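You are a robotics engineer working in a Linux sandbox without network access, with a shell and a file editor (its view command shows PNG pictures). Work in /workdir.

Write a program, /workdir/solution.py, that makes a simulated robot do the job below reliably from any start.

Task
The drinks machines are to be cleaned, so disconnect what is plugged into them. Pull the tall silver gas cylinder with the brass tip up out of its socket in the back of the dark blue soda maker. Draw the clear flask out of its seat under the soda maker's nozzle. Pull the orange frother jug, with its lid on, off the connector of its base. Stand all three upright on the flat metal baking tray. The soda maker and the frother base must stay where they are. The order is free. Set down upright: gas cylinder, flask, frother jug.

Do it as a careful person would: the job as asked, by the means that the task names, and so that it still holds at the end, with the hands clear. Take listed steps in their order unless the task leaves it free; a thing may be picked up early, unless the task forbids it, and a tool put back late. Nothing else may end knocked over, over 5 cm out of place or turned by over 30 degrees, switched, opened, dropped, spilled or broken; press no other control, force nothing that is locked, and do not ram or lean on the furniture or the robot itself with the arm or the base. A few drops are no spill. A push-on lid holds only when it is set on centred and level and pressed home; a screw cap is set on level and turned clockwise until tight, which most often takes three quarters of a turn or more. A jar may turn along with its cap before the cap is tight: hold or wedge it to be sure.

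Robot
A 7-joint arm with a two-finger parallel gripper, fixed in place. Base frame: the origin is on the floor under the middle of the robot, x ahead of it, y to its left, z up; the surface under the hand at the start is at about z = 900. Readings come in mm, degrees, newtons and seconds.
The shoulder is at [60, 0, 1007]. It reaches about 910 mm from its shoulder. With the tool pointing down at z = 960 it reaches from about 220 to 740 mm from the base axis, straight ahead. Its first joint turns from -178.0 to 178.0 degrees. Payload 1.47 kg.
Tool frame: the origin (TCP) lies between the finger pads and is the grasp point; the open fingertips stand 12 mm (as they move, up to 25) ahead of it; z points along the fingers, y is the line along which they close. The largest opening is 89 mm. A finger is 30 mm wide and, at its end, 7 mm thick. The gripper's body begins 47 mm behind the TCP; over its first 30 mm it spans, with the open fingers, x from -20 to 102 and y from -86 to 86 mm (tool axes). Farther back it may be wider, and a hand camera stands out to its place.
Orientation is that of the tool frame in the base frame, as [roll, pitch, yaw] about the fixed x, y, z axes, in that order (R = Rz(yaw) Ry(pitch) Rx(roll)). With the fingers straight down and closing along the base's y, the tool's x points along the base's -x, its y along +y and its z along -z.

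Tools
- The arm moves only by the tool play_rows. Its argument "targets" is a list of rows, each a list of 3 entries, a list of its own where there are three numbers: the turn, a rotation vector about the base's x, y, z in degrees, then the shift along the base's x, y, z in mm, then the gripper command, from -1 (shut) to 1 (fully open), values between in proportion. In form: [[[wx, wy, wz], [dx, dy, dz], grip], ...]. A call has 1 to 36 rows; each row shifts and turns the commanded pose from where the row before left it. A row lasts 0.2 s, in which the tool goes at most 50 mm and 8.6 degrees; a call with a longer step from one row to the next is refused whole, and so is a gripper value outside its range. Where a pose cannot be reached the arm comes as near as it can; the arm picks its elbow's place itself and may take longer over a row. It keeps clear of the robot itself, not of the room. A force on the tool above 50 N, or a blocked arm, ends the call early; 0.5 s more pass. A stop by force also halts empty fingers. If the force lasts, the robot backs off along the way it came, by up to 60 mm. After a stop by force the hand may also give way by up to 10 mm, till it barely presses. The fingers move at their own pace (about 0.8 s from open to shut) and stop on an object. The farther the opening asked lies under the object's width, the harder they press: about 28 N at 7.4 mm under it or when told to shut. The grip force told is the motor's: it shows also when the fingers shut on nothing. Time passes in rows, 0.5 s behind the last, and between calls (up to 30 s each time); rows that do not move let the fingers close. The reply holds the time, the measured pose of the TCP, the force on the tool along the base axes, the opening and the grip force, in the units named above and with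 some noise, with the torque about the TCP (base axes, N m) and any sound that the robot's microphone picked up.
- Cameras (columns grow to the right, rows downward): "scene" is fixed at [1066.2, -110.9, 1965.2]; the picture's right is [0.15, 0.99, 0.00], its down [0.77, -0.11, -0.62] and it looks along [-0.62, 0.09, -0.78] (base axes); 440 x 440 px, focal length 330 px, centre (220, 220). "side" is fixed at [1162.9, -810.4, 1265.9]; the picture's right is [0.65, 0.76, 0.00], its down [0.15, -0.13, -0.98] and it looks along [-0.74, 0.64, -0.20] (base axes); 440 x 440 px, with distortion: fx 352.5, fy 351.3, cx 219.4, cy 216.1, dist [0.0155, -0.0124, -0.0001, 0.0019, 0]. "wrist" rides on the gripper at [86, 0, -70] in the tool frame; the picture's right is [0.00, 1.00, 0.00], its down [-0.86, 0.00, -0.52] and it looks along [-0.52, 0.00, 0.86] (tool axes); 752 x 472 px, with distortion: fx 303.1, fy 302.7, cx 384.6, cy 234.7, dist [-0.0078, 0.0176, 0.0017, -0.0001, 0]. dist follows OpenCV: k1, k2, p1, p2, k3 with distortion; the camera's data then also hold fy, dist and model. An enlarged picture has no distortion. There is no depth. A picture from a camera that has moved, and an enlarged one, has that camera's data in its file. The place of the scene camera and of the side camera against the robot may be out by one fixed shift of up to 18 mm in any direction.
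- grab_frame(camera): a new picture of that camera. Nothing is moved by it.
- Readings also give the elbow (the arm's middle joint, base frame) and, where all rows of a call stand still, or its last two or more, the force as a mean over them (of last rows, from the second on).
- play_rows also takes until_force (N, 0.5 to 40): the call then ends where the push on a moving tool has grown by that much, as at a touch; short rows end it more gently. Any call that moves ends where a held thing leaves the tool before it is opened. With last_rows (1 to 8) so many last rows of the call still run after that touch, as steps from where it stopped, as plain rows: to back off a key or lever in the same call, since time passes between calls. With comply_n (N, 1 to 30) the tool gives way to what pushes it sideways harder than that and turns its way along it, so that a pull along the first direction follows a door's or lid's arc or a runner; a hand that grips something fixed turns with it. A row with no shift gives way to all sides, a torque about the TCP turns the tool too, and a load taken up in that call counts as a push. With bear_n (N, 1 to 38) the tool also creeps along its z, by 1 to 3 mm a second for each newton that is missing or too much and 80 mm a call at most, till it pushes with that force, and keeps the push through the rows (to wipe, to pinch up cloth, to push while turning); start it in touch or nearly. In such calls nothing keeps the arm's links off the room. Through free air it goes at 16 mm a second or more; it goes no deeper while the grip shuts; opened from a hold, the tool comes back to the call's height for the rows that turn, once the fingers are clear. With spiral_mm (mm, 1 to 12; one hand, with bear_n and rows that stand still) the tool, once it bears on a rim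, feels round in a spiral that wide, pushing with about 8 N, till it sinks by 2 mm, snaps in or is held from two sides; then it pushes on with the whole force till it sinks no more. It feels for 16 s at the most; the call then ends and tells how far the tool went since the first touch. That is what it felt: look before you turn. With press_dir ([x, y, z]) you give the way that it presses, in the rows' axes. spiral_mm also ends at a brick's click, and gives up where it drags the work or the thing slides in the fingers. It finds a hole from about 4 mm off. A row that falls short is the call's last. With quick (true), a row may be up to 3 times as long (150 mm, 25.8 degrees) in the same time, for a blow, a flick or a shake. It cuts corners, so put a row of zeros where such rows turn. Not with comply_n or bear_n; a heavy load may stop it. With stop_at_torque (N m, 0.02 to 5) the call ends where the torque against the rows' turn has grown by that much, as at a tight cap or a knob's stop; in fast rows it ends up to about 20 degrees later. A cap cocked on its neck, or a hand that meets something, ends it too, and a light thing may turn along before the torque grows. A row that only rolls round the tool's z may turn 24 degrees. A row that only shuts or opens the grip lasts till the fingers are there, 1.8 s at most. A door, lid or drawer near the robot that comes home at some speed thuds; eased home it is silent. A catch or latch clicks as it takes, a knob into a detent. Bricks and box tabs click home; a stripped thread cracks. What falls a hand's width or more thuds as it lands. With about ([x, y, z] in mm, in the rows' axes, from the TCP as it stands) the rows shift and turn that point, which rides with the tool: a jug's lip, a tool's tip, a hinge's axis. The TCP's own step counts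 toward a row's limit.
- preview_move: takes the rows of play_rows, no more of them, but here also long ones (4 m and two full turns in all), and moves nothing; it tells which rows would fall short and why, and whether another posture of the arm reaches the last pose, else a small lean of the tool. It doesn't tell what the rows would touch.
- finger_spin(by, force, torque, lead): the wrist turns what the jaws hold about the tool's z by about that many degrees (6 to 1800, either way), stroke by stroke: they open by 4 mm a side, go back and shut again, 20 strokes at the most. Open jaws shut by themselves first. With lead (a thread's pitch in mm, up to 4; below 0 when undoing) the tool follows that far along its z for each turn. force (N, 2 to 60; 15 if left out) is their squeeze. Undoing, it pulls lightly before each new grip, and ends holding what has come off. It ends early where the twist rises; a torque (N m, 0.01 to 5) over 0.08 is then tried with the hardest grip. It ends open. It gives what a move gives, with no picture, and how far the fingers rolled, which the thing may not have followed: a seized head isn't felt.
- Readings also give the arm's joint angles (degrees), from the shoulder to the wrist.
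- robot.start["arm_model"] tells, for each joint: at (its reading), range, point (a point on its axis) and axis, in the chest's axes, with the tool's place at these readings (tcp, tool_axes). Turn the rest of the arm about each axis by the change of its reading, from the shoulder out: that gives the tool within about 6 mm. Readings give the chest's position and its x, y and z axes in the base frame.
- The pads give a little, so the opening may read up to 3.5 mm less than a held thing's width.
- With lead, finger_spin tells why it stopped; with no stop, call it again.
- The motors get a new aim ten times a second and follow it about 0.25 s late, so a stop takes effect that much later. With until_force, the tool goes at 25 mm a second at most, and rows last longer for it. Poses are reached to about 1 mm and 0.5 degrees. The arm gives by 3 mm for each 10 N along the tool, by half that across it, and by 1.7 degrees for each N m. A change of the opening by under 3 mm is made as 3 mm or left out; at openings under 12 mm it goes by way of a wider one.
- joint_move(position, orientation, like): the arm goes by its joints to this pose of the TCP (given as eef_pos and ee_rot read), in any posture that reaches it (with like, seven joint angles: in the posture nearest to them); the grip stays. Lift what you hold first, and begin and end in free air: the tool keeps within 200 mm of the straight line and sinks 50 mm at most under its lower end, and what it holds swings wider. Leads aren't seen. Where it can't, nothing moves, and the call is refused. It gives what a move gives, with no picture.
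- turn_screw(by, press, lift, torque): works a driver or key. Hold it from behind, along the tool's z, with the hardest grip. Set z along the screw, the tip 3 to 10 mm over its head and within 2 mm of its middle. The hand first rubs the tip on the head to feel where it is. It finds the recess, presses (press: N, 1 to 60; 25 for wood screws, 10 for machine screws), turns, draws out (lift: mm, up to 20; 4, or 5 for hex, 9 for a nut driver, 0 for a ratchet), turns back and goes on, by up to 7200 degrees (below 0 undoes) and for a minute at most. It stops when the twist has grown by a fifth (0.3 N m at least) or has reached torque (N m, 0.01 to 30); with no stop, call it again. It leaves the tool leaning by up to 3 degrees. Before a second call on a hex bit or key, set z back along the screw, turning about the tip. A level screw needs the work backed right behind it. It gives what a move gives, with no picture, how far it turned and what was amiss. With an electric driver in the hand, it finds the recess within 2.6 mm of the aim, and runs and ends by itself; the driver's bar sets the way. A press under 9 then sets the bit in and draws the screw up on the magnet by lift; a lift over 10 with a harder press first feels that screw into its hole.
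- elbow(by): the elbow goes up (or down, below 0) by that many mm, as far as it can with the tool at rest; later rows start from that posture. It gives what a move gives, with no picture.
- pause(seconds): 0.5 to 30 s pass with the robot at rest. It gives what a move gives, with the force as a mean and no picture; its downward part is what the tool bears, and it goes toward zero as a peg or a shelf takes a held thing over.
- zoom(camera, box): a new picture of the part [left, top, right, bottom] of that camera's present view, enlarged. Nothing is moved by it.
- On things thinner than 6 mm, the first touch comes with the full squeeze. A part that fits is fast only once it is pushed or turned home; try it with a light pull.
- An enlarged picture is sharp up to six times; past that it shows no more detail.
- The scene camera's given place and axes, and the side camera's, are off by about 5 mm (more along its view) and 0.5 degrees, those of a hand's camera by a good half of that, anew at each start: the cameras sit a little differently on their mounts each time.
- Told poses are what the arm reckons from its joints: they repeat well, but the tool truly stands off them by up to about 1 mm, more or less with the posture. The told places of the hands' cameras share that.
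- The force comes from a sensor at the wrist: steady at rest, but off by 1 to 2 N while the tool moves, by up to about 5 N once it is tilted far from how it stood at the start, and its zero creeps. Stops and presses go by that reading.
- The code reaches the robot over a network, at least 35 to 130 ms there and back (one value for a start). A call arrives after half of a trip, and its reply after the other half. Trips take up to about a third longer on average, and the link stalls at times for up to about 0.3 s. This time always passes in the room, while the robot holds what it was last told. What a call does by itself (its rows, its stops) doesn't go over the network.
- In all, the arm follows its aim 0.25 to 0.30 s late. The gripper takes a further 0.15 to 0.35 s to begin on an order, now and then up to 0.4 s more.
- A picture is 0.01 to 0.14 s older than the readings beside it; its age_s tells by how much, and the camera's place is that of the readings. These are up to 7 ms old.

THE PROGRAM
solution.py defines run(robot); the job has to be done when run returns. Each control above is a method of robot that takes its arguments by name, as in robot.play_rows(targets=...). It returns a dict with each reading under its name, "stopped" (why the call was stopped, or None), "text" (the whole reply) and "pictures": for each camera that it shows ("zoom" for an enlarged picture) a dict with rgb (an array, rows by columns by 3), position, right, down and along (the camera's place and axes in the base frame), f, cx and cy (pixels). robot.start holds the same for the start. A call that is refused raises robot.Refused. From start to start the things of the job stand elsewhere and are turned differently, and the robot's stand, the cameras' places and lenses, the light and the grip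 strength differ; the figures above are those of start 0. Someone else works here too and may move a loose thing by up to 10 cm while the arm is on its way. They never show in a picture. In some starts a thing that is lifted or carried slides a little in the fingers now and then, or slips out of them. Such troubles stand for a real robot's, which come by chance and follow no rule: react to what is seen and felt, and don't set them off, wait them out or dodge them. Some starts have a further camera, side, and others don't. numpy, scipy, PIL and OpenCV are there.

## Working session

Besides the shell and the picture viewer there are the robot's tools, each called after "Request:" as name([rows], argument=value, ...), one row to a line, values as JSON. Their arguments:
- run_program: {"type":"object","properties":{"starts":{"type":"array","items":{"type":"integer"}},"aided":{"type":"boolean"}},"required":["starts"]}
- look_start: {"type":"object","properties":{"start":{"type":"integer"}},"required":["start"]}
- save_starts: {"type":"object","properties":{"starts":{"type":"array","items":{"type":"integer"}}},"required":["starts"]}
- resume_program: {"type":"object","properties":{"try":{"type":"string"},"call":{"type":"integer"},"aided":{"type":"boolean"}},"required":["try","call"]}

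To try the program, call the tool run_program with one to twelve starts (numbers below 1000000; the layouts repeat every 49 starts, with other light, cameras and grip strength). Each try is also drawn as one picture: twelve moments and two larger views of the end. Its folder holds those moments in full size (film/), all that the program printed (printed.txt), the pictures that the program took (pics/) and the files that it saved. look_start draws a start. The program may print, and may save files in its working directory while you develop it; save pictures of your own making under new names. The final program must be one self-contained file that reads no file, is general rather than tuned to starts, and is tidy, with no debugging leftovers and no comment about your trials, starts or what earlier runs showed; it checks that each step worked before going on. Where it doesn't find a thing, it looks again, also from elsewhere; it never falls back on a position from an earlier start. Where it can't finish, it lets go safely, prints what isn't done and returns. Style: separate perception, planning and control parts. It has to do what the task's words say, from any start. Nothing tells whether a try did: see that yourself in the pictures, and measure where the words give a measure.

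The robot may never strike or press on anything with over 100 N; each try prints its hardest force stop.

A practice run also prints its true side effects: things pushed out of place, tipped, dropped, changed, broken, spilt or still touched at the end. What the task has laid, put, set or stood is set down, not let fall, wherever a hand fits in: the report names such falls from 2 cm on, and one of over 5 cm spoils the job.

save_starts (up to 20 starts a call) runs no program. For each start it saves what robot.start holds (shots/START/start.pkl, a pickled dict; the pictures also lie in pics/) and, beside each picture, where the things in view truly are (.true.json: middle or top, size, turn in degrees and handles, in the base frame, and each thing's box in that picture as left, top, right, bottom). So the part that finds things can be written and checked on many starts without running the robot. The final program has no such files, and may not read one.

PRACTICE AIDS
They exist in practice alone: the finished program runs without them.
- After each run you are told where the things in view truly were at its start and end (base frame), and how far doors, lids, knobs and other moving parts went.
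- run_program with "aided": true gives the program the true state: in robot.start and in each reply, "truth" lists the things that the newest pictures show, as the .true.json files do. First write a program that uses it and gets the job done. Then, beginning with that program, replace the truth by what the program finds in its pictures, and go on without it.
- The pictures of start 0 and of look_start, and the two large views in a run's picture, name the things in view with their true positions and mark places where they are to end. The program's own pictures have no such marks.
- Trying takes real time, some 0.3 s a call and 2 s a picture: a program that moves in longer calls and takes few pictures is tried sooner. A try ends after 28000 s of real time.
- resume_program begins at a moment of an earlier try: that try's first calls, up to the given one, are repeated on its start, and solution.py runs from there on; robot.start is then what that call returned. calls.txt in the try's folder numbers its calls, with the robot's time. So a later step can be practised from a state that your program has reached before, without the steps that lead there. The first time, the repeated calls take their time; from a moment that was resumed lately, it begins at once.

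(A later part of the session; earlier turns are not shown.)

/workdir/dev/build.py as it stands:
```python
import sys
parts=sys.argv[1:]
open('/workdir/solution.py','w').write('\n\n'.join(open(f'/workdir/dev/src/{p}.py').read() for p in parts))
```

```bash
cd /workdir && python3 dev/build.py a_head b_see c_plan d_ctl && python3 -m py_compile solution.py && wc -l solution.py && sed -n 1,420p solution.py
```

```text
1880 solution.py
"""Takes the gas cylinder, the flask and the frother jug off their machines and stands them on the baking tray.

The file has four parts: what the things look like, perception, planning and control.
Lengths are in mm, angles in degrees, forces in newtons, all in the robot's base frame.
"""
from collections import Counter, deque, namedtuple
from dataclasses import dataclass, replace
from functools import cache, cached_property
from itertools import islice, product
from operator import attrgetter

import cv2
import numpy as np
from scipy.spatial import ConvexHull
from scipy.spatial.transform import Rotation

TABLE = 900.0
UP = np.array([0.0, 0.0, 1.0])


def heading(deg):
    """Level unit vector(s) at an angle from the base's x."""
    angle = np.radians(deg)
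    return np.stack([np.cos(angle), np.sin(angle), np.zeros_like(angle)], axis=-1)


def bearing(vector):
    return np.degrees(np.arctan2(vector[..., 1], vector[..., 0]))


def wrapped(deg):
    return (deg + 180) % 360 - 180


def turn(vector_deg):
    return Rotation.from_rotvec(vector_deg, degrees=True).as_matrix()


def turn_between(a, b):
    """Rotation vector (base axes) that takes orientation a to b."""
    m = b @ np.swapaxes(a, -1, -2)
    axis = m[..., (2, 0, 1), (1, 2, 0)] - m[..., (1, 2, 0), (2, 0, 1)]
    sine = np.sqrt((axis * axis).sum(axis=-1, keepdims=True)) + 1e-12
    return axis / sine * np.degrees(np.arctan2(sine, np.einsum("...ii", m)[..., None] - 1))


# =============================================================================
# The things: solid parts in each thing's own frame (u ahead, v to its left, z up from its foot)
# =============================================================================

Box = namedtuple("Box", "u half_widths z corner bevel colour")
Round = namedtuple("Round", "u v profile colour")
Rod = namedtuple("Rod", "start end radius colour")

# A part without a colour is room to keep out of, not something to be seen.
SHAPES = {
    "soda maker": [
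        Box((-163, 55), (62, 62), (0, 2), 0.5, 0.5, "black"),
        Box((-163, 55), (62, 62), (0, 20), 8, 7, "dark blue"),
        Box((-83, -53), (36, 36), (20, 350), 7, 7, "wood"),
        Box((-52, 42), (40, 40), (272, 325), 10, 10, "dark blue"),
        Box((-52, 43), (40, 40), (266, 272), 1, 1, None),
        Round(0, 0, ((325, 15.5), (331, 15.5)), "white"),
        Round(0, 0, ((266, 24), (272, 24)), "black"),
        Rod((42, -25, 290), (67, -25, 290), 4.5, "metal"),
        Rod((42, 25, 290), (67, 25, 290), 4.5, "metal"),
        Rod((70, -22, 290), (70, 22, 290), 4.5, "metal"),
        Round(-123, 0, ((20, 38), (60, 38)), "dark blue")],
    "gas cylinder": [
        Round(0, 0, ((0, 30), (80, 30)), "metal"),
        Round(0, 0, ((80, 30), (200, 30)), "dark blue"),
        Round(0, 0, ((200, 30), (241, 30), (275, 12)), "metal"),
        Round(0, 0, ((275, 12), (285, 12)), "metal"),
        Round(0, 0, ((285, 11), (305, 11)), "brass")],
    "flask": [
        Round(0, 0, ((0, 36), (5, 40), (141, 40), (193, 21)), "clear"),
        Round(0, 0, ((193, 21), (215, 21)), "clear")],
    "frother jug": [
        Round(0, 0, ((0, 45.5), (124, 46)), "orange"),
        Round(0, 0, ((124, 42), (127, 42)), "smoked"),
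        Round(0, 0, ((130, 10), (147, 10)), "black"),
        Rod((82, 0, 42), (82, 0, 102), 4.5, "black"),
        Rod((46, 0, 108), (76, 0, 108), 4.5, "black"),
        Rod((46, 0, 36), (76, 0, 36), 4.5, "black")],
    "frother base": [
        Round(0, 0, ((0, 57), (19, 57), (23, 54)), "orange"),
        Round(0, 0, ((23, 52), (24, 52)), "black")],
    "tray": [
        Box((-135, 135), (195, 195), (16, 18), 20, 1, "hollow"),
        Box((-122, 122), (182, 182), (1.5, 2.5), 10, 0.5, "metal")],
    "citrus press": [
        Box((-113, 113), (62, 82), (11, 17), 33, 2, "green"),
        Round(-77, 0, ((20, 12), (330, 12)), "metal"),
        Box((-95, -32), (15, 15), (151, 172), 4, 4, "green"),
        Box((-99, 37), (27, 27), (330, 390), 10, 10, "green"),
        Round(15, 0, ((313, 8), (430, 8)), "metal"),
        Round(15, 0, ((287, 45), (313, 20)), "metal"),
        Round(15, 0, ((150, 35), (183, 54)), "metal"),
        Rod((-35, 25, 360), (-35, 50, 360), 7, "metal"),
        Rod((-36, 50, 360), (-60, 50, 535), 6, "metal"),
        Rod((-60, 50, 535), (-75, 50, 630), 12, "wood")]}

# Where a thing sits in its machine's frame.
SEATS = {"gas cylinder": (-123, 0, 20), "flask": (0, 0, 20), "frother jug": (0, 0, 24)}
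TRAY_FLOOR, TRAY_HALF = 3.0, np.array([122.0, 182.0])


@dataclass(frozen=True)
class Thing:
    name: str
    x: float
    y: float
    yaw: float = 0.0
    foot: float = TABLE
    seated: tuple = ()

    @property
    def origin(self):
        return np.array([self.x, self.y, self.foot])

    def place(self, local):
        """Points of the thing's own frame in the base frame."""
        return np.asarray(local, float) @ turn(UP * self.yaw).T + self.origin

    def local(self, points):
        return (points - self.origin) @ turn(UP * self.yaw)

    def members(self):
        """The thing itself and what sits in it."""
        return [self.member(name) for name in (self.name, *self.seated)]

    def member(self, name):
        if name == self.name:
            return replace(self, seated=())
        x, y, foot = self.place(SEATS[name])
        return Thing(name, x, y, self.yaw, foot)

    def moved(self, shift, spin=0.0):
        return replace(self, x=self.x + shift[0], y=self.y + shift[1], foot=self.foot + shift[2], yaw=self.yaw + spin)

    def held(self, point, at):
        """The thing shifted so that a point of its own frame lies at a place."""
        return self.moved(at - self.place(point))


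class Leaning:
    """A thing that has swung about a pivot, its top toward a level direction."""

    def __init__(self, thing, pivot, toward, lean):
        self.name, self.seated, self.upright = thing.name, thing.seated, thing
        self.pivot, self.axes = pivot, turn(lean * np.cross(UP, toward))

    def place(self, local):
        return (self.upright.place(local) - self.pivot) @ self.axes.T + self.pivot

    def local(self, points):
        return self.upright.local((points - self.pivot) @ self.axes + self.pivot)


def foot_radius(thing):
    return SHAPES[thing.name][0].profile[0][1]


# =============================================================================
# Perception
# =============================================================================

def unit(vectors):
    return vectors / (np.linalg.norm(vectors, axis=-1, keepdims=True) + 1e-9)


def directions(step, elevations):
    """Unit vectors all round at each elevation: (elevations, azimuths, 3)."""
    return np.array([np.cos(e) * heading(np.arange(0, 360, step)) + np.sin(e) * UP for e in np.radians(elevations)])


def corners_of(part):
    """Points whose convex hull is the part."""
    ball = directions(22.5, (-90, -60, -30, 0, 30, 60, 90))
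    if isinstance(part, Round):
        return np.vstack([(part.u, part.v, z) + radius * heading(np.arange(0, 360, 9)) for z, radius in part.profile])
    if isinstance(part, Rod):
        return np.vstack([end + part.radius * ball.reshape(-1, 3) for end in (part.start, part.end)])
    inset = np.array([1, -1])
    inner = [(u, side * (half - part.corner), z) for u, half in zip(part.u + inset * part.corner, part.half_widths)
             for side in inset for z in part.z + inset * part.bevel]
    rounding = (part.bevel * ball + (part.corner - part.bevel) * ball[3]).reshape(-1, 3)
    return np.vstack([corner + rounding for corner in inner])


# Shades are log(red / green), log(blue / green) and log(green). Each colour runs from a pale to a deep shade,
# told as differences from the counter's, and has a spread.
COLOURS = {"dark blue": ((-0.11, 0.07, -0.45), (-0.28, 0.2, -0.9), 0.05),
           "wood": ((0.14, -0.12, -0.2), (0.29, -0.44, -0.45), 0.045),
           "orange": ((0.35, -0.08, -0.6), (0.66, -0.36, -0.9), 0.075),
           "green": ((-0.06, -0.11, 0.1), (-0.08, -0.2, -0.1), 0.035),
           "black": ((-0.03, 0.08, -1.0), (-0.05, 0.2, -1.8), 0.08)}
COUNTER_SHADE = (0.09, -0.27, 4.95)
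COUNTER_POINTS = np.array(list(product(range(350, 800, 25), range(-800, 800, 25), [TABLE])))
EDGE_SLOPE = 6.0
HANDLE_BEGINS = 60.0
SYMMETRY = {"tray": 180, "gas cylinder": 1, "flask": 1}

# Points on a thing's outline with their tangents, the share of the outline that they are, and points on its coloured faces.
Sight = namedtuple("Sight", "outline tangents share patches colours")
Match = namedtuple("Match", "thing rating share")
# A held thing as it would be if it were turned upright about the point that it is held by, and how far it leans.
Hang = namedtuple("Hang", "thing point lean rating")


class Model:
    """Points spread over the edges and faces of a thing and what sits in it, in the thing's frame."""

    BOUNDS = np.vstack([directions(22.5, (-45, 0, 45)).reshape(-1, 3), UP, -UP])
    SPACING, PATCH = 4.0, 150.0

    def __init__(self, name, seated):
        self.rng, edges, patches, bounds = np.random.default_rng(0), [], [np.zeros((0, 8))], []
        for member in Thing(name, 0, 0, 0, 0, seated).members():
            for part in (part for part in SHAPES[member.name] if part.colour):
                corners = member.place(corners_of(part)).round(3)
                hull, index = ConvexHull(corners), len(bounds)
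                bounds.append((corners @ self.BOUNDS.T).max(axis=0) - (np.inf if part.colour == "hollow" else 1.0))
                edges.append(self._on_edges(hull, index))
                if part.colour in COLOURS:
                    patches.append(self._on_faces(hull, list(COLOURS).index(part.colour), index))
        self.bounds = np.array(bounds)
        self.edges, self.patches = (self.rng.permutation(np.vstack(rows)) for rows in (edges, patches))

    def _spread(self, counts):
        return np.repeat(np.arange(len(counts)), (counts + self.rng.random(len(counts))).astype(int))

    def _on_edges(self, hull, part):
        """Rows of a point, the edge's direction, the normals of the two faces that meet there, and the part's number."""
        normals, faces = hull.equations[:, :3], hull.points[hull.simplices]
        face, k = np.nonzero(hull.neighbors > np.arange(len(faces))[:, None])
        a, b, other = faces[face, (k + 1) % 3], faces[face, (k + 2) % 3], hull.neighbors[face, k]
        bent = (normals[face] * normals[other]).sum(axis=1) < 0.9999
        i = self._spread(bent * np.linalg.norm(b - a, axis=1) / self.SPACING)
        points = a[i] + (b - a)[i] * self.rng.random((len(i), 1))
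        return np.column_stack([points, unit(b - a)[i], normals[face[i]], normals[other[i]], np.full(len(i), part)])

    def _on_faces(self, hull, colour, part):
        """Rows of a point, its face's normal, the colour's number and the part's."""
        faces = hull.points[hull.simplices]
        areas = np.linalg.norm(np.cross(faces[:, 1] - faces[:, 0], faces[:, 2] - faces[:, 0]), axis=1) / 2
        i = self._spread(areas / self.PATCH)
        points = (faces[i] * self.rng.dirichlet((1, 1, 1), len(i))[..., None]).sum(axis=1)
        return np.column_stack([points, hull.equations[i, :3], np.full((len(i), 2), (colour, part))])

    def hides(self, eye, points, parts=None):
        """Which points lie behind a part other than their own, as seen from the eye."""
        at_eye, rate = self.BOUNDS @ eye, (points - eye) @ self.BOUNDS.T + 1e-9
        crossing = ((self.bounds - at_eye).astype(np.float32) / rate[:, None].astype(np.float32))
        enter = np.where(rate[:, None] < 0, crossing, 0).max(axis=2)
        leave = np.where(rate[:, None] > 0, crossing, 1).min(axis=2)
        through = np.maximum(enter, 0) < np.minimum(leave, 1)
        if parts is not None:
            through[np.arange(len(points)), parts.astype(int)] = False
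        return through.any(axis=1)

    def seen_from(self, eye, count):
        """Up to `count` points of the outline and of the coloured faces that the thing itself doesn't hide."""
        ways = eye - self.edges[:, :3]
        edges = self.edges[(ways * self.edges[:, 6:9]).sum(axis=1) * (ways * self.edges[:, 9:12]).sum(axis=1) < 0][:count]
        facing = (unit(eye - self.patches[:, :3]) * self.patches[:, 3:6]).sum(axis=1)
        patches = self.patches[facing > np.linspace(0.15, 1, 7)[np.arange(len(facing)) % 7] - 0.05][:count]
        return (rows[~self.hides(eye, rows[:, :3], rows[:, -1])] for rows in (edges, patches))


@cache
def model_of(name, seated):
    return Model(name, seated)


class View:
    """A picture with its camera's place, and the spheres of the robot that may stand in its way."""

    def __init__(self, camera, picture, robot_spheres):
        self.camera, self.robot_spheres = camera, robot_spheres
        self.told_eye = np.array(picture["position"], float)
        self.told_axes = np.column_stack([picture[axis] for axis in ("right", "down", "along")])
        self.eye, self.axes = self.told_eye, self.told_axes
        self.focal = np.array([picture["f"], picture.get("fy", picture["f"])])
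        self.centre = np.array([picture["cx"], picture["cy"]]) - 0.5
        rgb = np.ascontiguousarray(picture["rgb"], np.uint8)
        if "dist" in picture:
            lens = np.column_stack([np.diag([*self.focal, 1])[:, :2], [*self.centre, 1]])
            distortion = np.array(picture["dist"], float)
            source = cv2.initUndistortRectifyMap(lens, distortion, None, lens, rgb.shape[1::-1], cv2.CV_32FC2)[0]
            rgb = cv2.remap(rgb, source, None, cv2.INTER_LINEAR, borderMode=cv2.BORDER_REPLICATE)
        self.smooth = cv2.GaussianBlur(rgb.astype(np.float32), (0, 0), 0.7)
        self.size, self.maps = np.array(rgb.shape[1::-1]), {}

    def correct(self, error):
        """Moves the camera from its told place by a shift and a turn in its own axes."""
        self.eye, self.axes = self.told_eye + self.told_axes @ error[:3], self.told_axes @ turn(error[3:])

    def project(self, points):
        local = (points - self.eye) @ self.axes
        return local[..., :2] / np.maximum(local[..., 2:], 1) * self.focal + self.centre

    def shows(self, points, others=()):
        """Which points lie in the picture, hidden neither by the robot nor by the other things."""
        pixels, ways = self.project(points), points - self.eye
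        free = (np.abs((pixels + 0.5) / self.size - 0.5) < 0.475).all(axis=1) & (ways @ self.axes[:, 2] > 30)
        centres, radii = self.robot_spheres[:, :3] - self.eye, self.robot_spheres[:, 3]
        along = unit(ways) @ centres.T
        aside = (centres ** 2).sum(axis=1) - along ** 2
        free &= ~((aside < (radii + 3) ** 2) & (along > radii + 10) & (along < np.linalg.norm(ways, axis=1)[:, None])).any(axis=1)
        for other in others:
            free[free] = ~model_of(other.name, other.seated).hides(other.local(self.eye), other.local(points[free]))
        return free

    def sight(self, thing, others=(), count=400):
        """What this view would show of the thing, and what share that is of all that faces the camera."""
        edges, patches = model_of(thing.name, thing.seated).seen_from(thing.local(self.eye), count)
        on_edge, on_face = (self.shows(thing.place(rows[:, :3]), others) for rows in (edges, patches))
        return Sight(edges[on_edge, :3], edges[on_edge, 3:6], on_edge.sum() / max(1, len(edges)),
                     patches[on_face, :3], patches[on_face, 6].astype(int))

    def across(self, thing, sight):
        """The pixels of an outline, and the unit directions across it."""
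        pixels = self.project(thing.place(sight.outline))
        return pixels, unit(self.project(thing.place(sight.outline + sight.tangents)) - pixels) @ [[0, 1], [-1, 0]]

    def edges_near(self, thing, sight, window):
        """For each point of the outline the direction across it, how far along that an edge lies, and how clear it is."""
        pixels, normals = self.across(thing, sight)
        steps = np.arange(-2 * window - 1, 2 * window + 1.1, 0.5)
        profile = 0
        for aside in (-1.5, 0, 1.5):
            line = (pixels + aside * normals @ [[0, 1], [-1, 0]])[:, None] + steps[:, None] * normals[:, None]
            profile = profile + cv2.remap(self.smooth, line.astype(np.float32), None, cv2.INTER_LINEAR) / 3
        slope = np.linalg.norm(profile[:, 2:] - profile[:, :-2], axis=2)
        before, peak, after = slope[:, :-2], slope[:, 1:-1], slope[:, 2:]
        clear = peak ** 2 / (peak ** 2 + EDGE_SLOPE ** 2) * (peak >= np.maximum(before, after))
        best = np.arange(len(pixels)), np.argmax(clear * np.sqrt(peak) * np.exp(-0.5 * (steps[2:-2] / window) ** 2), axis=1)
        offset = steps[2:-2][best[1]] + 0.25 * np.clip((after - before) / (2 * peak - before - after + 1e-6), -1, 1)[best]
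        return normals, (pixels * normals).sum(axis=1) + offset, clear[best]

    def _evidence(self, blur):
        """Maps, blurred by about so many pixels, of how edges lie and of how well each colour fits."""
        level = int(np.clip(round(2 * np.log2(blur)), -1, 8))
        if level not in self.maps:
            sigma = 2 ** (level / 2)
            edges = cv2.GaussianBlur(self.edge_map, (0, 0), sigma) * np.hypot(1, 0.7 * sigma)
            colours = np.array([cv2.GaussianBlur(fit, (0, 0), sigma / 2) for fit in self.colour_maps])
            edges[[0, -1]] = edges[:, [0, -1]] = colours[:, [0, -1]] = colours[:, :, [0, -1]] = 0
            self.maps[level] = edges.reshape(-1, 2).T.copy(), colours.reshape(len(COLOURS), -1)
        return self.maps[level]

    @cached_property
    def edge_map(self):
        """Twice the angle of the picture's slope, as a vector that grows to length one at a clear edge."""
        dx, dy = (cv2.Sobel(self.smooth, cv2.CV_32F, *order, scale=1 / 8) for order in ((1, 0), (0, 1)))
        xx, yy, xy = ((a * b).sum(axis=2) for a, b in ((dx, dx), (dy, dy), (dx, dy)))
        return np.dstack([xx - yy, 2 * xy]) / (xx + yy + EDGE_SLOPE ** 2)[..., None]

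    @cached_property
    def colour_maps(self):
        """How well each pixel fits each colour, with the counter as the reference for the light."""
        red, green, blue = np.log(self.smooth + 12).transpose(2, 0, 1)
        shades = np.dstack([red - green, blue - green, green])
        columns, rows = self.project(COUNTER_POINTS[self.shows(COUNTER_POINTS)]).astype(int).T
        lit = self.smooth[rows, columns].max(axis=1, initial=0) < 245
        shades -= np.median(np.vstack([shades[rows, columns][lit]] + 20 * [COUNTER_SHADE]), axis=0)
        maps = []
        for pale, deep, spread in COLOURS.values():
            scale = np.float32([1, 1, 0.2]) / spread
            off, span = (shades - np.float32(pale)) * scale, np.float32(np.subtract(deep, pale)) * scale
            off -= np.clip(off @ span / (span @ span), 0, 1)[..., None] * span
            maps.append(np.exp(-0.5 * (off ** 2).sum(axis=2)))
        return maps

    def _pixel_index(self, points, shifts):
        """Where in the flattened picture the points fall for each shift; the dead border for those outside."""
        points, shifts = ((vectors @ self.axes).T.astype(np.float32) for vectors in (points - self.eye, shifts))
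        x, y, depth = points[:, None] + shifts[..., None]
        column, row = (np.clip(a / np.maximum(depth, 1) * f + c + 0.5, 0, size - 1).astype(np.int32)
                       for a, f, c, size in zip((x, y), self.focal.tolist(), self.centre.tolist(), self.size.tolist()))
        return row * int(self.size[0]) + column

    def rate(self, thing, sight, shifts, blur):
        """How well the picture bears out the thing at each shift, from 0 to 1, looking about `blur` mm around."""
        outline = thing.place(sight.outline)
        edges, colours = self._evidence(blur * self.focal[0] / np.linalg.norm(outline - self.eye, axis=1).mean())
        x, y = self.across(thing, sight)[1].T.astype(np.float32)
        index = self._pixel_index(outline, shifts)
        rating = np.clip(edges[0, index] * (x * x - y * y) + edges[1, index] * (2 * x * y), -0.5, 1).mean(axis=1)
        fits = colours[sight.colours, self._pixel_index(thing.place(sight.patches), shifts)]
        return rating + (fits - rating[:, None]).sum(axis=1) / (2 * max(len(sight.patches), 24))

    def best_near(self, thing, others, reach, swing, step):
        """The best of the places within `reach` mm and `swing` degrees, tried in steps of `step` mm."""
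        sight = self.sight(thing, others, 100 if step > 10 else 200)
        if sight.share < 0.2:
            return Match(thing, 0.0, sight.share)
        line = step * np.arange(-(reach // step), reach // step + 1)
        shifts = np.array(list(product(line, line, [0])))
        spins = np.linspace(-swing, swing, 1 + 2 * int(swing / (0.5 * step)))
        ratings = np.array([self.rate(thing.moved(0 * UP, spin), sight, shifts, step / 2) for spin in spins])
        i, k = np.unravel_index(np.argmax(ratings), ratings.shape)
        return Match(thing.moved(shifts[k], spins[i]), float(ratings[i, k]), sight.share)

    def match(self, thing, others, reach, swing):
        """The place near the thing's own at which the picture shows it best, found from coarse to fine."""
        for step in (16, 6, 2):
            if reach >= step or step == 2:
                found = self.best_near(thing, others, reach, swing, step)
                thing, reach, swing = found.thing, min(reach, 1.2 * step), min(swing, 0.8 * step)
        return found

    def candidates(self, thing, count=5):
        """The likeliest places of a loose thing round where it was lost, or of another anywhere within the arm's reach."""
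        centres = product((350, 570, 790), range(-770, 800, 220))
        if thing.name in SEATS:
            centres = product((thing.x - 110, thing.x + 110), (thing.y - 110, thing.y + 110))
        found = [self.best_near(replace(thing, x=x, y=y, yaw=yaw, foot=TABLE), (), 100, 10, 20)
                 for x, y in centres for yaw in range(0, SYMMETRY.get(thing.name, 360), 30)]
```

```bash
cd /workdir && sed -n 420,900p solution.py
```

```text
                 for x, y in centres for yaw in range(0, SYMMETRY.get(thing.name, 360), 30)]
        found.sort(key=lambda match: -match.rating * match.share ** 0.3)
        return [self.match(match.thing, (), 24, 15) for match in found[:count]]

    def handle(self, frother, others, favour):
        """The frother turned so that its jug's handle fits the picture best, with some favour for its present turn."""
        found = []
        for yaw in range(0, 360, 5):
            turned = replace(frother, yaw=yaw)
            whole = self.sight(turned, others, 600)
            edge, face = (points[:, 0] > HANDLE_BEGINS for points in (whole.outline, whole.patches))
            if edge.sum() > 20:
                sight = Sight(whole.outline[edge], whole.tangents[edge], 1.0, whole.patches[face], whole.colours[face])
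                found.append(Match(turned, float(self.rate(turned, sight, np.zeros((1, 3)), 1.5)[0]), 1.0))
        return max(found, key=lambda match: match.rating + favour * (abs(wrapped(match.thing.yaw - frother.yaw)) < 8),
                   default=Match(frother, 0.0, 0.0))

    def _hangs(self, jug, point, ahead, leans, yaws, step):
        """The fits of a jug held by a point of its handle, at each lean and yaw, and slid in the fingers by a few steps."""
        line, pivot = step * np.arange(-3, 4), jug.place(point)
        shifts = np.array([a * ahead + b * UP for a, b in product(line, line)])
        for lean, yaw in product(leans, yaws):
            leaning = Leaning(replace(jug, yaw=yaw).held(point, pivot), pivot, ahead, lean)
            sight = self.sight(leaning, (), 200)
            ratings = self.rate(leaning, sight, shifts, step / 2) if len(sight.outline) > 15 else np.zeros(1)
            shift = shifts[np.argmax(ratings)]
            slid = np.r_[point[:2], leaning.local(pivot - shift)[2]]
            yield Hang(leaning.upright.held(slid, leaning.place(slid) + shift), slid, lean, float(ratings.max()))

    def hang(self, jug, point, ahead):
        """How the jug hangs from fingers that point `ahead`: its handle can roll between them and swing as on a hinge."""
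        yaws, near, by_rating = bearing(-ahead) + np.arange(-105, 106, 15), np.arange(-2, 3), attrgetter("rating")
        found = sorted(self._hangs(jug, point, ahead, range(-30, 81, 10), yaws, 6), key=by_rating)[-3:]
        for step in (3, 1.5):
            found = [max(self._hangs(jug, point, ahead, lean + step * near, jug.yaw + step * near, step), key=by_rating)
                     for jug, point, lean, _ in found]
        return max(found, key=by_rating)


def overlap(thing, other):
    """Whether a round thing would stand on the other's foot."""
    corners = corners_of(SHAPES[other.name][0])[:, :2].astype(np.float32)
    middle = other.local(thing.origin)[:2].tolist()
    return cv2.pointPolygonTest(cv2.convexHull(corners), middle, True) > 10 - foot_radius(thing)


class Estimate:
    """Where the things stand and how the cameras are off, with the joint uncertainty of it all (a Kalman filter)."""

    CAMERA_DOUBT = {"scene": (12, 0.5), "side": (12, 0.5), "wrist": (2.5, 0.3)}
    INDEPENDENT = 12

    def __init__(self):
        self.things, self.errors = {}, {camera: np.zeros(6) for camera in self.CAMERA_DOUBT}
        self.slots = {camera: 6 * i + np.arange(6) for i, camera in enumerate(self.errors)}
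        self.slots.update({name: 18 + 3 * i + np.arange(3) for i, name in enumerate(SHAPES)})
        self.covariance = np.diag(np.r_[np.repeat(list(self.CAMERA_DOUBT.values()), 3), np.ones(3 * len(SHAPES))] ** 2)

    def put(self, thing, doubt, yaw_doubt):
        """Takes a thing to be at a new place, known to within these doubts."""
        self.things[thing.name], slot = thing, self.slots[thing.name]
        self.covariance[slot], self.covariance[:, slot] = 0, 0
        self.covariance[slot, slot] = np.square([doubt, doubt, yaw_doubt])

    def others(self, name):
        return [thing for thing in self.things.values() if thing.name != name]

    def doubt(self, name):
        """The spread of a thing's place in mm, a degree counting as 1.5."""
        slot = self.slots[name]
        return np.sqrt(self.covariance[slot, slot] @ [1, 1, 1.5 ** 2])

    def mismatch(self, view, name):
        """How far, in mm, a thing may seem to be from its place in a view."""
        variance = self.covariance[self.slots[view.camera], self.slots[view.camera]]
        per_degree = np.radians(np.linalg.norm(self.things[name].origin - view.eye))
        spread = np.sqrt(self.doubt(name) ** 2 + variance[:3].sum() + per_degree ** 2 * variance[3:].sum())
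        return np.clip(4 + 2.5 * spread, 6, 48)

    def _placed(self, view, name, step):
        view.correct(self.errors[view.camera] + step[self.slots[view.camera]])
        x, y, yaw = step[self.slots[name]]
        return self.things[name].moved((x, y, 0), yaw)

    def _equations(self, view, name, sight, edges, step, window):
        """The slots that a thing's edges in a view tell about, and what they add to the normal equations there."""
        (normals, places, clear), used = edges, np.r_[self.slots[view.camera], self.slots[name]]
        nudged = step + 0.1 * np.vstack([np.eye(len(step))[used], 0 * step])
        fits = np.array([(view.project(self._placed(view, name, nudge).place(sight.outline)) * normals).sum(axis=1)
                         for nudge in nudged])
        slopes, miss = (fits[:-1] - fits[-1]) / 0.1, places - fits[-1]
        scale = view.focal[0] / np.linalg.norm(self.things[name].place(sight.outline) - view.eye, axis=1)
        noise = 0.5 ** 2 + (0.6 * scale) ** 2
        trust = 1 / (1 + miss ** 2 / (noise + (window / 3) ** 2)) if step.any() else 1
        weighted = slopes * clear * trust / noise * self.INDEPENDENT * sight.share / len(miss)
        return used, weighted @ slopes.T, weighted @ (miss + step[used] @ slopes)

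    def fuse(self, view, shown):
        """Fits the outlines of things to the edges of a view, beginning where it seems to show them."""
        camera = self.slots[view.camera]
        self.covariance[camera, camera] += np.repeat(self.CAMERA_DOUBT[view.camera], 3) ** 2 / 40
        prior, step = np.linalg.inv(self.covariance), np.zeros(len(self.covariance))
        for window in (4, 3, 2, 1.5, 1.5):
            sights = [(thing, view.sight(thing, self.others(thing.name))) for thing in shown]
            seen = [(thing.name, sight, view.edges_near(thing, sight, window)) for thing, sight in sights if len(sight.outline)]
            for _ in range(4):
                information, pull = prior.copy(), np.zeros(len(step))
                for name, sight, edges in seen:
                    used, more_information, more_pull = self._equations(view, name, sight, edges, step, window)
                    information[np.ix_(used, used)] += more_information
                    pull[used] += more_pull
                step = np.linalg.solve(information, pull)
            shown = [self._placed(view, thing.name, step) for thing in shown]
        self.things = {name: self._placed(view, name, step) for name in self.things}
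        self.errors = {camera: error + step[self.slots[camera]] for camera, error in self.errors.items()}
        self.covariance = np.linalg.inv(information)


class Tracker(Estimate):
    """Finds the things in views, follows them, and notices when one has been moved."""

    FAIR, GOOD, PLAIN_HANDLE = 0.3, 0.42, 0.55
    CLOSE = 600.0

    def __init__(self):
        super().__init__()
        self.close_views, self.handle_rating = Counter(), 0.0

    def members(self, without=None):
        return [member for thing in self.things.values() for member in thing.members() if member.name != without]

    def holder(self, name):
        """The machine that a thing sits in, or else the thing itself; None if its place isn't known."""
        return next((thing for thing in self.things.values() if name in (thing.name, *thing.seated)), None)

    def take(self, name):
        """Notes that a thing has left its place."""
        holder = self.holder(name)
        self.close_views[name] = 0
        if holder.name == name:
            del self.things[name]
        else:
            self.things[holder.name] = replace(holder, seated=tuple(other for other in holder.seated if other != name))

    def relocate(self, thing):
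        """Notes that a thing is at a place that is only roughly known, with all that stands on it."""
        before = self.things.get(thing.name)
        if before and thing.name == "tray":
            for rider in self.others("tray"):
                if rider.name in SEATS and (np.abs(before.local(rider.origin)[:2]) < TRAY_HALF).all():
                    self.put(rider.moved(thing.place(before.local(rider.origin)) - rider.origin, thing.yaw - before.yaw), 10, 5)
        if "frother jug" in (thing.name, *thing.seated):
            self.handle_rating = 0.0
        self.put(thing, 25, 8)
        self.close_views[thing.name] = 0

    def well_known(self, name):
        """Whether a thing has been seen well enough to put the fingers round it."""
        holder = self.holder(name)
        return self.close_views[holder.name] >= 2 and (name != "frother jug" or self.handle_rating > self.PLAIN_HANDLE)

    def find(self, thing, views):
        """Looks for a thing in the views; the free place that they bear out best is taken."""
        others = self.others(thing.name)
        for view in views:
            view.correct(self.errors[view.camera])

        def support(place):
            matches = [view.match(place, others, 36, 5) for view in views]
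            return sum(match.share ** 2 * max(match.rating - self.FAIR, -0.05) for match in matches if match.share > 0.2)

        places = [match.thing for view in views for match in view.candidates(thing) if match.rating > self.FAIR]
        if thing.name in SEATS:
            places = [place for place in places if not any(other.name != "tray" and overlap(place, other) for other in others)]
        votes = [support(place) for place in places]
        if not places or max(votes) < 0.1:
            return False
        self.relocate(places[np.argmax(votes)])
        return True

    def _turn_handle(self, view, thing):
        """The frother with its handle where this view shows it, unless another view has shown it better."""
        found = view.handle(thing, self.others(thing.name), 0.2 * (self.handle_rating > self.PLAIN_HANDLE))
        if found.rating > max(self.handle_rating, self.GOOD):
            self.handle_rating = found.rating
            if abs(wrapped(found.thing.yaw - thing.yaw)) > 6:
                self.put(found.thing, 4, 5)
                return found.thing
        return thing

    def _locate(self, view, name):
        """The best match of a thing near its place, or farther off where that is much better; and whether it is the latter."""
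        thing, others, reach = self.things[name], self.others(name), self.mismatch(view, name)
        near = view.match(thing, others, reach, min(reach / 3, 10))
        if name != "flask" and near.share > 0.3:
            wide = view.match(thing, others, 130, 24)
            if wide.share > 0.5 and wide.rating > max(self.GOOD, 1.35 * near.rating):
                return wide, True
        return near, False

    def update(self, view):
        """Takes in a view, and gives the names of the things that it shows to have been moved."""
        view.correct(self.errors[view.camera])
        moved, shown = [], []
        for name, thing in list(self.things.items()):
            if (name == "frother base" and not thing.seated) or (name == "flask" and view.camera != "wrist"):
                continue
            (place, rating, share), elsewhere = self._locate(view, name)
            if elsewhere:
                moved.append(name)
                self.relocate(place)
            if view.camera == "wrist" and share > 0.5 and np.linalg.norm(view.eye - place.origin) < self.CLOSE:
                self.close_views[name] = self.close_views[name] + (rating > self.GOOD - 0.02) if rating > self.FAIR else 0
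                if rating > self.FAIR and "frother jug" in (name, *place.seated):
                    place = self._turn_handle(view, place)
            if share > 0.3 and rating > self.FAIR:
                shown.append(place)
        if shown:
            self.fuse(view, shown)
        return moved


# =============================================================================
# Planning
# =============================================================================

# Capsules (link, one end, other end, radius) of the arm standing straight up, from the shoulder.
ARM_CAPSULES = [
    (0, (0, 0, -240), (0, 0, -70), 52), (1, (0, 0, 0), (0, 80, 0), 51),
    (2, (0, 85, 0), (0, 85, 105), 49), (2, (0, 45, 108), (0, 0, 110), 49),
    (2, (0, 0, 165), (0, 0, 165), 48), (3, (15, 0, 215), (15, 0, 215), 50),
    (3, (45, 10, 285), (52, -25, 293), 51), (4, (52, -72, 293), (-25, -72, 390), 49),
    (4, (-25, -35, 392), (-25, 0, 395), 51), (5, (-25, 0, 445), (-25, 0, 495), 45),
    (5, (-25, -35, 540), (-25, -56, 635), 44), (6, (-25, 10, 635), (-25, -20, 635), 48),
    (6, (-65, 0, 632), (-105, 0, 625), 50), (6, (-60, 0, 675), (-101, 0, 675), 45),
    (6, (-101, 0, 715), (-101, 0, 715), 43)]
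ELBOW_STRAIGHT = 28.0
CAMERA_PLACE, CAMERA_DIP = np.array([86.0, 0.0, -70.0]), 28.0
STOP_COST = 15.0
MARGIN, LEG_MARGIN = 17.0, 9.0


def prism(x, y, yaw, half_x, half_y, radius, foot, top):
    """An upright box with rounded corners; with no half sizes, a round post."""
    return np.array([x, y, np.radians(yaw), half_x, half_y, radius, foot, top], float)


ROBOT_STAND = [prism(25, 42, 0, 155, 180, 0, 0, 750), prism(-100, 170, 0, 0, 0, 65, 0, 1520),
               prism(-100, 168, 0, 85, 100, 20, 1470, 1630), prism(-1350, 0, 0, 1000, 2000, 0, 0, 2500)]


# Things that aren't looked for are taken to fill these blocks: low at the counter's front, higher farther off and at its ends.
CLUTTER = [prism(1230, 0, 0, 1000, 2000, 0, 0, TABLE + 65), prism(1760, 0, 0, 1000, 2000, 0, 0, TABLE + 180),
           prism(1230, 1610, 0, 1000, 1000, 0, 0, TABLE + 160), prism(1050, -1620, 0, 1000, 1000, 0, 0, TABLE + 130)]


def prisms_of(things):
    """Prisms that stand for the parts of the things."""
    found = []
    for thing in things:
        for part in SHAPES[thing.name]:
            if isinstance(part, Box):
                pieces = [(part.u, (-max(part.half_widths), max(part.half_widths)), 0, part.z)]
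            elif isinstance(part, Round):
                rings = np.vstack([np.linspace(a, b, 1 + int(abs(a[1] - b[1]) // 6), endpoint=False)
                                   for a, b in zip(part.profile, part.profile[1:])] + [part.profile[-1]])
                pieces = [((part.u, part.u), (part.v, part.v), (r0 + r1) / 2, (z0, z1))
                          for (z0, r0), (z1, r1) in zip(rings, rings[1:])]
            else:
                ends = np.linspace(part.start, part.end, 2 + int(abs(part.end[2] - part.start[2]) // 80))
                pieces = [(u, v, part.radius, (min(z) - part.radius, max(z) + part.radius))
                          for u, v, z in map(zip, ends, ends[1:])]
            for u, v, radius, z in pieces:
                x, y, _ = thing.place([np.mean(u), np.mean(v), 0])
                found.append(prism(x, y, thing.yaw, np.ptp(u) / 2, np.ptp(v) / 2, radius, *(thing.foot + np.array(z))))
    return found


def load_spheres(thing, pos, rot):
    """Rows of (x, y, z, radius) in the tool frame that stand for a thing held with the tool at this pose."""
    rows = []
    for part in SHAPES[thing.name]:
        if isinstance(part, Rod):
            rows += [(*end, part.radius + 2) for end in (part.start, part.end)]
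        else:
            heights, radii = np.array(part.profile, float).T
            for z in np.arange(heights[0] + 11, heights[-1], 22):
                radius = np.interp(z, heights, radii) + 1.5
                rows.append((part.u, part.v, np.clip(z, radius - 4, max(heights[-1] - radius + 8, heights[0] + 11)), radius))
    rows = np.array(rows, float)
    return np.column_stack([(thing.place(rows[:, :3]) - pos) @ rot, rows[:, 3]])


def tool_axes(azimuth, pitch, camera_up=True):
    """Fingers along `azimuth`, dipped by `pitch`, closing along a level line."""
    z = np.cos(np.radians(pitch)) * heading(azimuth) - np.sin(np.radians(pitch)) * UP
    y = heading(azimuth + (-90 if camera_up else 90))
    return np.column_stack([np.cross(y, z), y, z])


def prism_distance(points, prisms):
    """Signed distance of points (..., 3) to each prism: (..., len(prisms))."""
    return paired_distance(points[..., None, :].astype(np.float32), np.asarray(prisms, np.float32))


def paired_distance(points, prisms):
    x, y, yaw, half_x, half_y, radius, foot, top = (prisms[..., k] for k in range(8))
    dx, dy, z, cos, sin = points[..., 0] - x, points[..., 1] - y, points[..., 2], np.cos(yaw), np.sin(yaw)
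    level = corner_distance(np.abs(dx * cos + dy * sin) - half_x, np.abs(dy * cos - dx * sin) - half_y)
    return corner_distance(level - radius, np.maximum(z - top, foot - z))


def corner_distance(a, b):
    return np.sqrt(np.maximum(a, 0) ** 2 + np.maximum(b, 0) ** 2) + np.minimum(np.maximum(a, b), 0)


def hand_spheres(opening):
    """Rows of (x, y, z, radius) in the tool frame: palm, camera, the box opposite it, and the fingers."""
    half = opening / 2
    swing = np.arcsin((half - 9) / 55)
    joint, bend = 55 * np.cos(swing) - 91, np.arcsin(35.5 / 55) - swing
    knuckle = (35 + 42.5 * np.cos(bend) - 20 * np.sin(bend), 42.5 * np.sin(bend) + 20 * np.cos(bend) - 91)
    spheres = [(0, 0, -88, 30), (91, 0, -86, 22), (70, 0, -103, 11), (50, 0, -116, 11), (0, -45, -170, 14)]
    for s in (-1, 1):
        spheres += [(0, s * 26, -88, 30), (0, s * 12, -128, 40), (-44, s * 7, -96, 17), (-44, s * 7, -114, 17)]
        spheres += [(x, s * y, -59, 15) for x in (-10, 10) for y in (6, 18, 30, 40)]
        spheres += [(x, s * (half + 3.5), joint + 56, 4.5) for x in (-11, 0, 11)]
        spheres += [(x, s * (half + 7), joint + z, 7.5) for x in (-9, 9) for z in (43, 27)]
        spheres += [(0, s * (half + 11), joint + 13, 11), (0, s * (half + 26), joint, 11), (0, s * knuckle[0], knuckle[1], 12)]
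    return np.array(spheres, float)


class Arm:
    """Kinematics for batches of postures (rows of seven joint angles in degrees)."""

    LEVER = 300.0

    def __init__(self, start):
        model = start["arm_model"]
        chest, rot, shift = np.array(start["chest position"]), np.eye(3), np.zeros(3)
        points, axes = [], []
        for point, axis, angle in zip(model["point"], model["axis"], model["at"]):
            points.append(rot @ point + shift)
            axes.append(rot @ axis / np.linalg.norm(axis))
            undo = turn(-angle * axes[-1])
            rot, shift = undo @ rot, undo @ (shift - points[-1]) + points[-1]
        self.points, self.axes = np.array(points) + chest, np.array(axes)
        self.tcp = rot @ model["tcp"] + shift + chest
        self.tcp_axes = Rotation.from_matrix(rot @ np.array(model["tool_axes"]).T).as_matrix()
        self.low, self.high = (np.array(model["range"], float) + [10, -10]).T
        self.low[3] = ELBOW_STRAIGHT
        self.twists = np.zeros((7, 4, 4))
        self.twists[:, :3, :3] = [np.cross(np.eye(3), axis) for axis in self.axes]
        self.twists[:, :3, 3] = np.cross(self.points, self.axes)
        self.twists2 = self.twists @ self.twists
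        links, spheres = [], []
        for link, a, b, radius in ARM_CAPSULES:
            for centre in np.linspace(a, b, int(np.ceil(np.linalg.norm(np.subtract(a, b)) / 45)) + 1):
                links.append(link)
                spheres.append([*(centre + self.points[0]), radius])
        self.sphere_links, self.spheres = np.array(links), np.array(spheres)

    def links(self, q):
        """Turn and shift of every link from where it lies in the upright posture."""
        angle = np.radians(np.atleast_2d(q)).T[:, :, None, None]
        frames = np.empty((8, angle.shape[1], 4, 4))
        frames[0] = np.eye(4)
        frames[1:] = np.eye(4) + np.sin(angle) * self.twists[:, None] + (1 - np.cos(angle)) * self.twists2[:, None]
        for j in range(2, 8):
            frames[j] = frames[j - 1] @ frames[j]
        return frames[..., :3, :3].swapaxes(0, 1), frames[..., :3, 3].swapaxes(0, 1)

    def tool(self, q, links=None):
        rot, shift = links or self.links(q)
        return rot[:, 7] @ self.tcp + shift[:, 7], rot[:, 7] @ self.tcp_axes

    def pose(self, q):
        (pos,), (rot,) = self.tool(q)
        return pos, rot

    def _jacobian(self, links, point):
        """Shift of a point (mm) and turn (mm at LEVER) for a radian of each joint: (n, 7, 6)."""
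        rot, shift = links
        spin, pivot = np.einsum("njab,kjb->knja", rot[:, :7], (self.axes, self.points))
        lever, ahead, behind = point[:, None] - pivot - shift[:, :7], [1, 2, 0], [2, 0, 1]
        swing = spin[..., ahead] * lever[..., behind] - spin[..., behind] * lever[..., ahead]
        return np.concatenate([swing, spin * self.LEVER], axis=2)

    def solve(self, seeds, pos, rot, steps=3):
        """The postures that the least joint motion from the seeds leads to, and which of them reach the pose."""
        q = np.array(seeds, float).reshape(-1, 7)
        for step in range(steps + 1):
            links = self.links(q)
            at, axes = self.tool(q, links)
            error = np.hstack([pos - at, np.radians(turn_between(axes, rot)) * self.LEVER])
            miss = np.linalg.norm(error, axis=1)
            if step == steps or miss.max() < 0.1:
                return q, miss < 0.5
            jac, damping = self._jacobian(links, at), (10 + 2 * miss)[:, None, None] * np.eye(6)
            move = np.degrees(jac @ np.linalg.solve(jac.transpose(0, 2, 1) @ jac + damping, error[..., None]))[..., 0]
            move *= np.minimum(1, 30 / (np.abs(move).max(axis=1, keepdims=True) + 1e-9))
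            q = np.clip(q + move, self.low, self.high)

    def play(self, q):
        """How far the postures are from the nearest limit kept to, in degrees."""
        return np.minimum(q - self.low, self.high - q).min(axis=1)

    def bulk(self, q, hand):
        """Rows of (x, y, z, radius): the spheres of the arm and the hand in one posture."""
        (rot,), (shift,) = self.links(q)
        pos, axes = self.pose(q)
        centres = (rot[self.sphere_links] @ self.spheres[:, :3, None])[..., 0] + shift[self.sphere_links]
        return np.column_stack([np.vstack([centres, hand[:, :3] @ axes.T + pos]), np.r_[self.spheres[:, 3], hand[:, 3]]])

    def stretch(self, pos, rot):
        """The least distance from the shoulder to the wrist with the tool at these places."""
        offset = self.tcp - self.points[5]
        along, to_axis = offset[2], np.linalg.norm(offset[:2])
        way = pos - along * rot[:, 2] - self.points[0]
        ahead = way @ rot[:, 2]
        return np.hypot(ahead, np.sqrt(np.maximum((way ** 2).sum(axis=-1) - ahead ** 2, 0)) - to_axis)

    def elbow(self, q):
        """The elbow's height, the joint motion that lifts it with the tool at rest, and mm gained per degree."""
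        rot, shift = links = self.links(q)
        elbow = rot[:, 3] @ self.points[3] + shift[:, 3]
        free = np.linalg.svd(self._jacobian(links, self.tool(q, links)[0]))[0][:, :, 6]
        gain = np.radians((self._jacobian(links, elbow)[:, :3, 2] * free[:, :3]).sum(axis=1))
        return elbow[:, 2], free * np.sign(gain)[:, None], np.abs(gain)


def move_length(moves):
    """Size of moves (rows of shift, turn and elbow rise) in mm, a degree counting as four."""
    return np.maximum(np.linalg.norm(moves[..., :3], axis=-1), 4 * np.linalg.norm(moves[..., 3:6], axis=-1))


def move_between(pos, rot, to_pos, to_rot):
    spin = turn_between(rot, to_rot)
    return np.concatenate([to_pos - pos, spin, np.zeros_like(spin[..., :1])], axis=-1)


def shift_by(vector):
    return np.r_[vector, np.zeros(4)]


class Space:
    """Clearance of the arm from itself and from obstacles, and of the hand (spheres in the tool frame) from its own.

    `slack` lets the hand come that much nearer than the arm, for the work close to the machines.
    """

    CLUSTER = 8

    def __init__(self, arm, arm_obstacles, hand_obstacles, hand, slack=0.0):
        self.arm = arm
        parts = [arm.spheres[arm.sphere_links == link] for link in range(7)]
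        parts.append(np.column_stack([hand[:, :3] @ arm.tcp_axes.T + arm.tcp, hand[:, 3] - slack]))
        clusters = [(link, cluster) for link, part in enumerate(parts) for cluster in self._clusters(part)]
        self.links, spheres = np.array([link for link, _ in clusters]), np.array([cluster for _, cluster in clusters])
        self.centres, self.radii = spheres[..., :3].astype(np.float32), spheres[..., 3].astype(np.float32)
        self.spread = (np.linalg.norm(self.centres - self.centres[:, :1], axis=2) + self.radii).max(axis=1) - self.radii[:, 0]
        self.prisms = np.array([*arm_obstacles, *hand_obstacles, *ROBOT_STAND], np.float32)
        is_hand, index = self.links[:, None] == 7, np.arange(len(self.prisms))
        for_hand, for_all = index >= len(arm_obstacles), index >= len(index) - len(ROBOT_STAND)
        self.meetings = np.nonzero((self.links[:, None] >= 2) & ((is_hand == for_hand) | for_all))
        self.pairs = np.nonzero(self.links[:, None] - self.links >= 4 - is_hand)

    def _clusters(self, spheres):
        """Equal groups of spheres that lie close together, each with a central one first."""
        if len(spheres) > self.CLUSTER:
            ordered = spheres[np.argsort(spheres[:, np.ptp(spheres[:, :3], axis=0).argmax()], kind="stable")]
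            cut = self.CLUSTER * int(np.ceil(len(spheres) / self.CLUSTER) // 2)
            return self._clusters(ordered[:cut]) + self._clusters(ordered[cut:])
        spans = (np.linalg.norm(spheres[:, None, :3] - spheres[:, :3], axis=2) + spheres[:, 3]).max(axis=1) - spheres[:, 3]
        return [np.resize(spheres[np.argsort(spans)], (self.CLUSTER, 4))]

    def clearance(self, q):
        """The least gap at each posture. A cluster is gone through only where its first sphere comes near that gap."""
        rot, shift = (part[:, self.links].astype(np.float32) for part in self.arm.links(q))
        centres, radii = self.centres @ rot.swapaxes(2, 3) + shift[:, :, None], self.radii
        (cluster, obstacle), (a, b) = self.meetings, self.pairs
```

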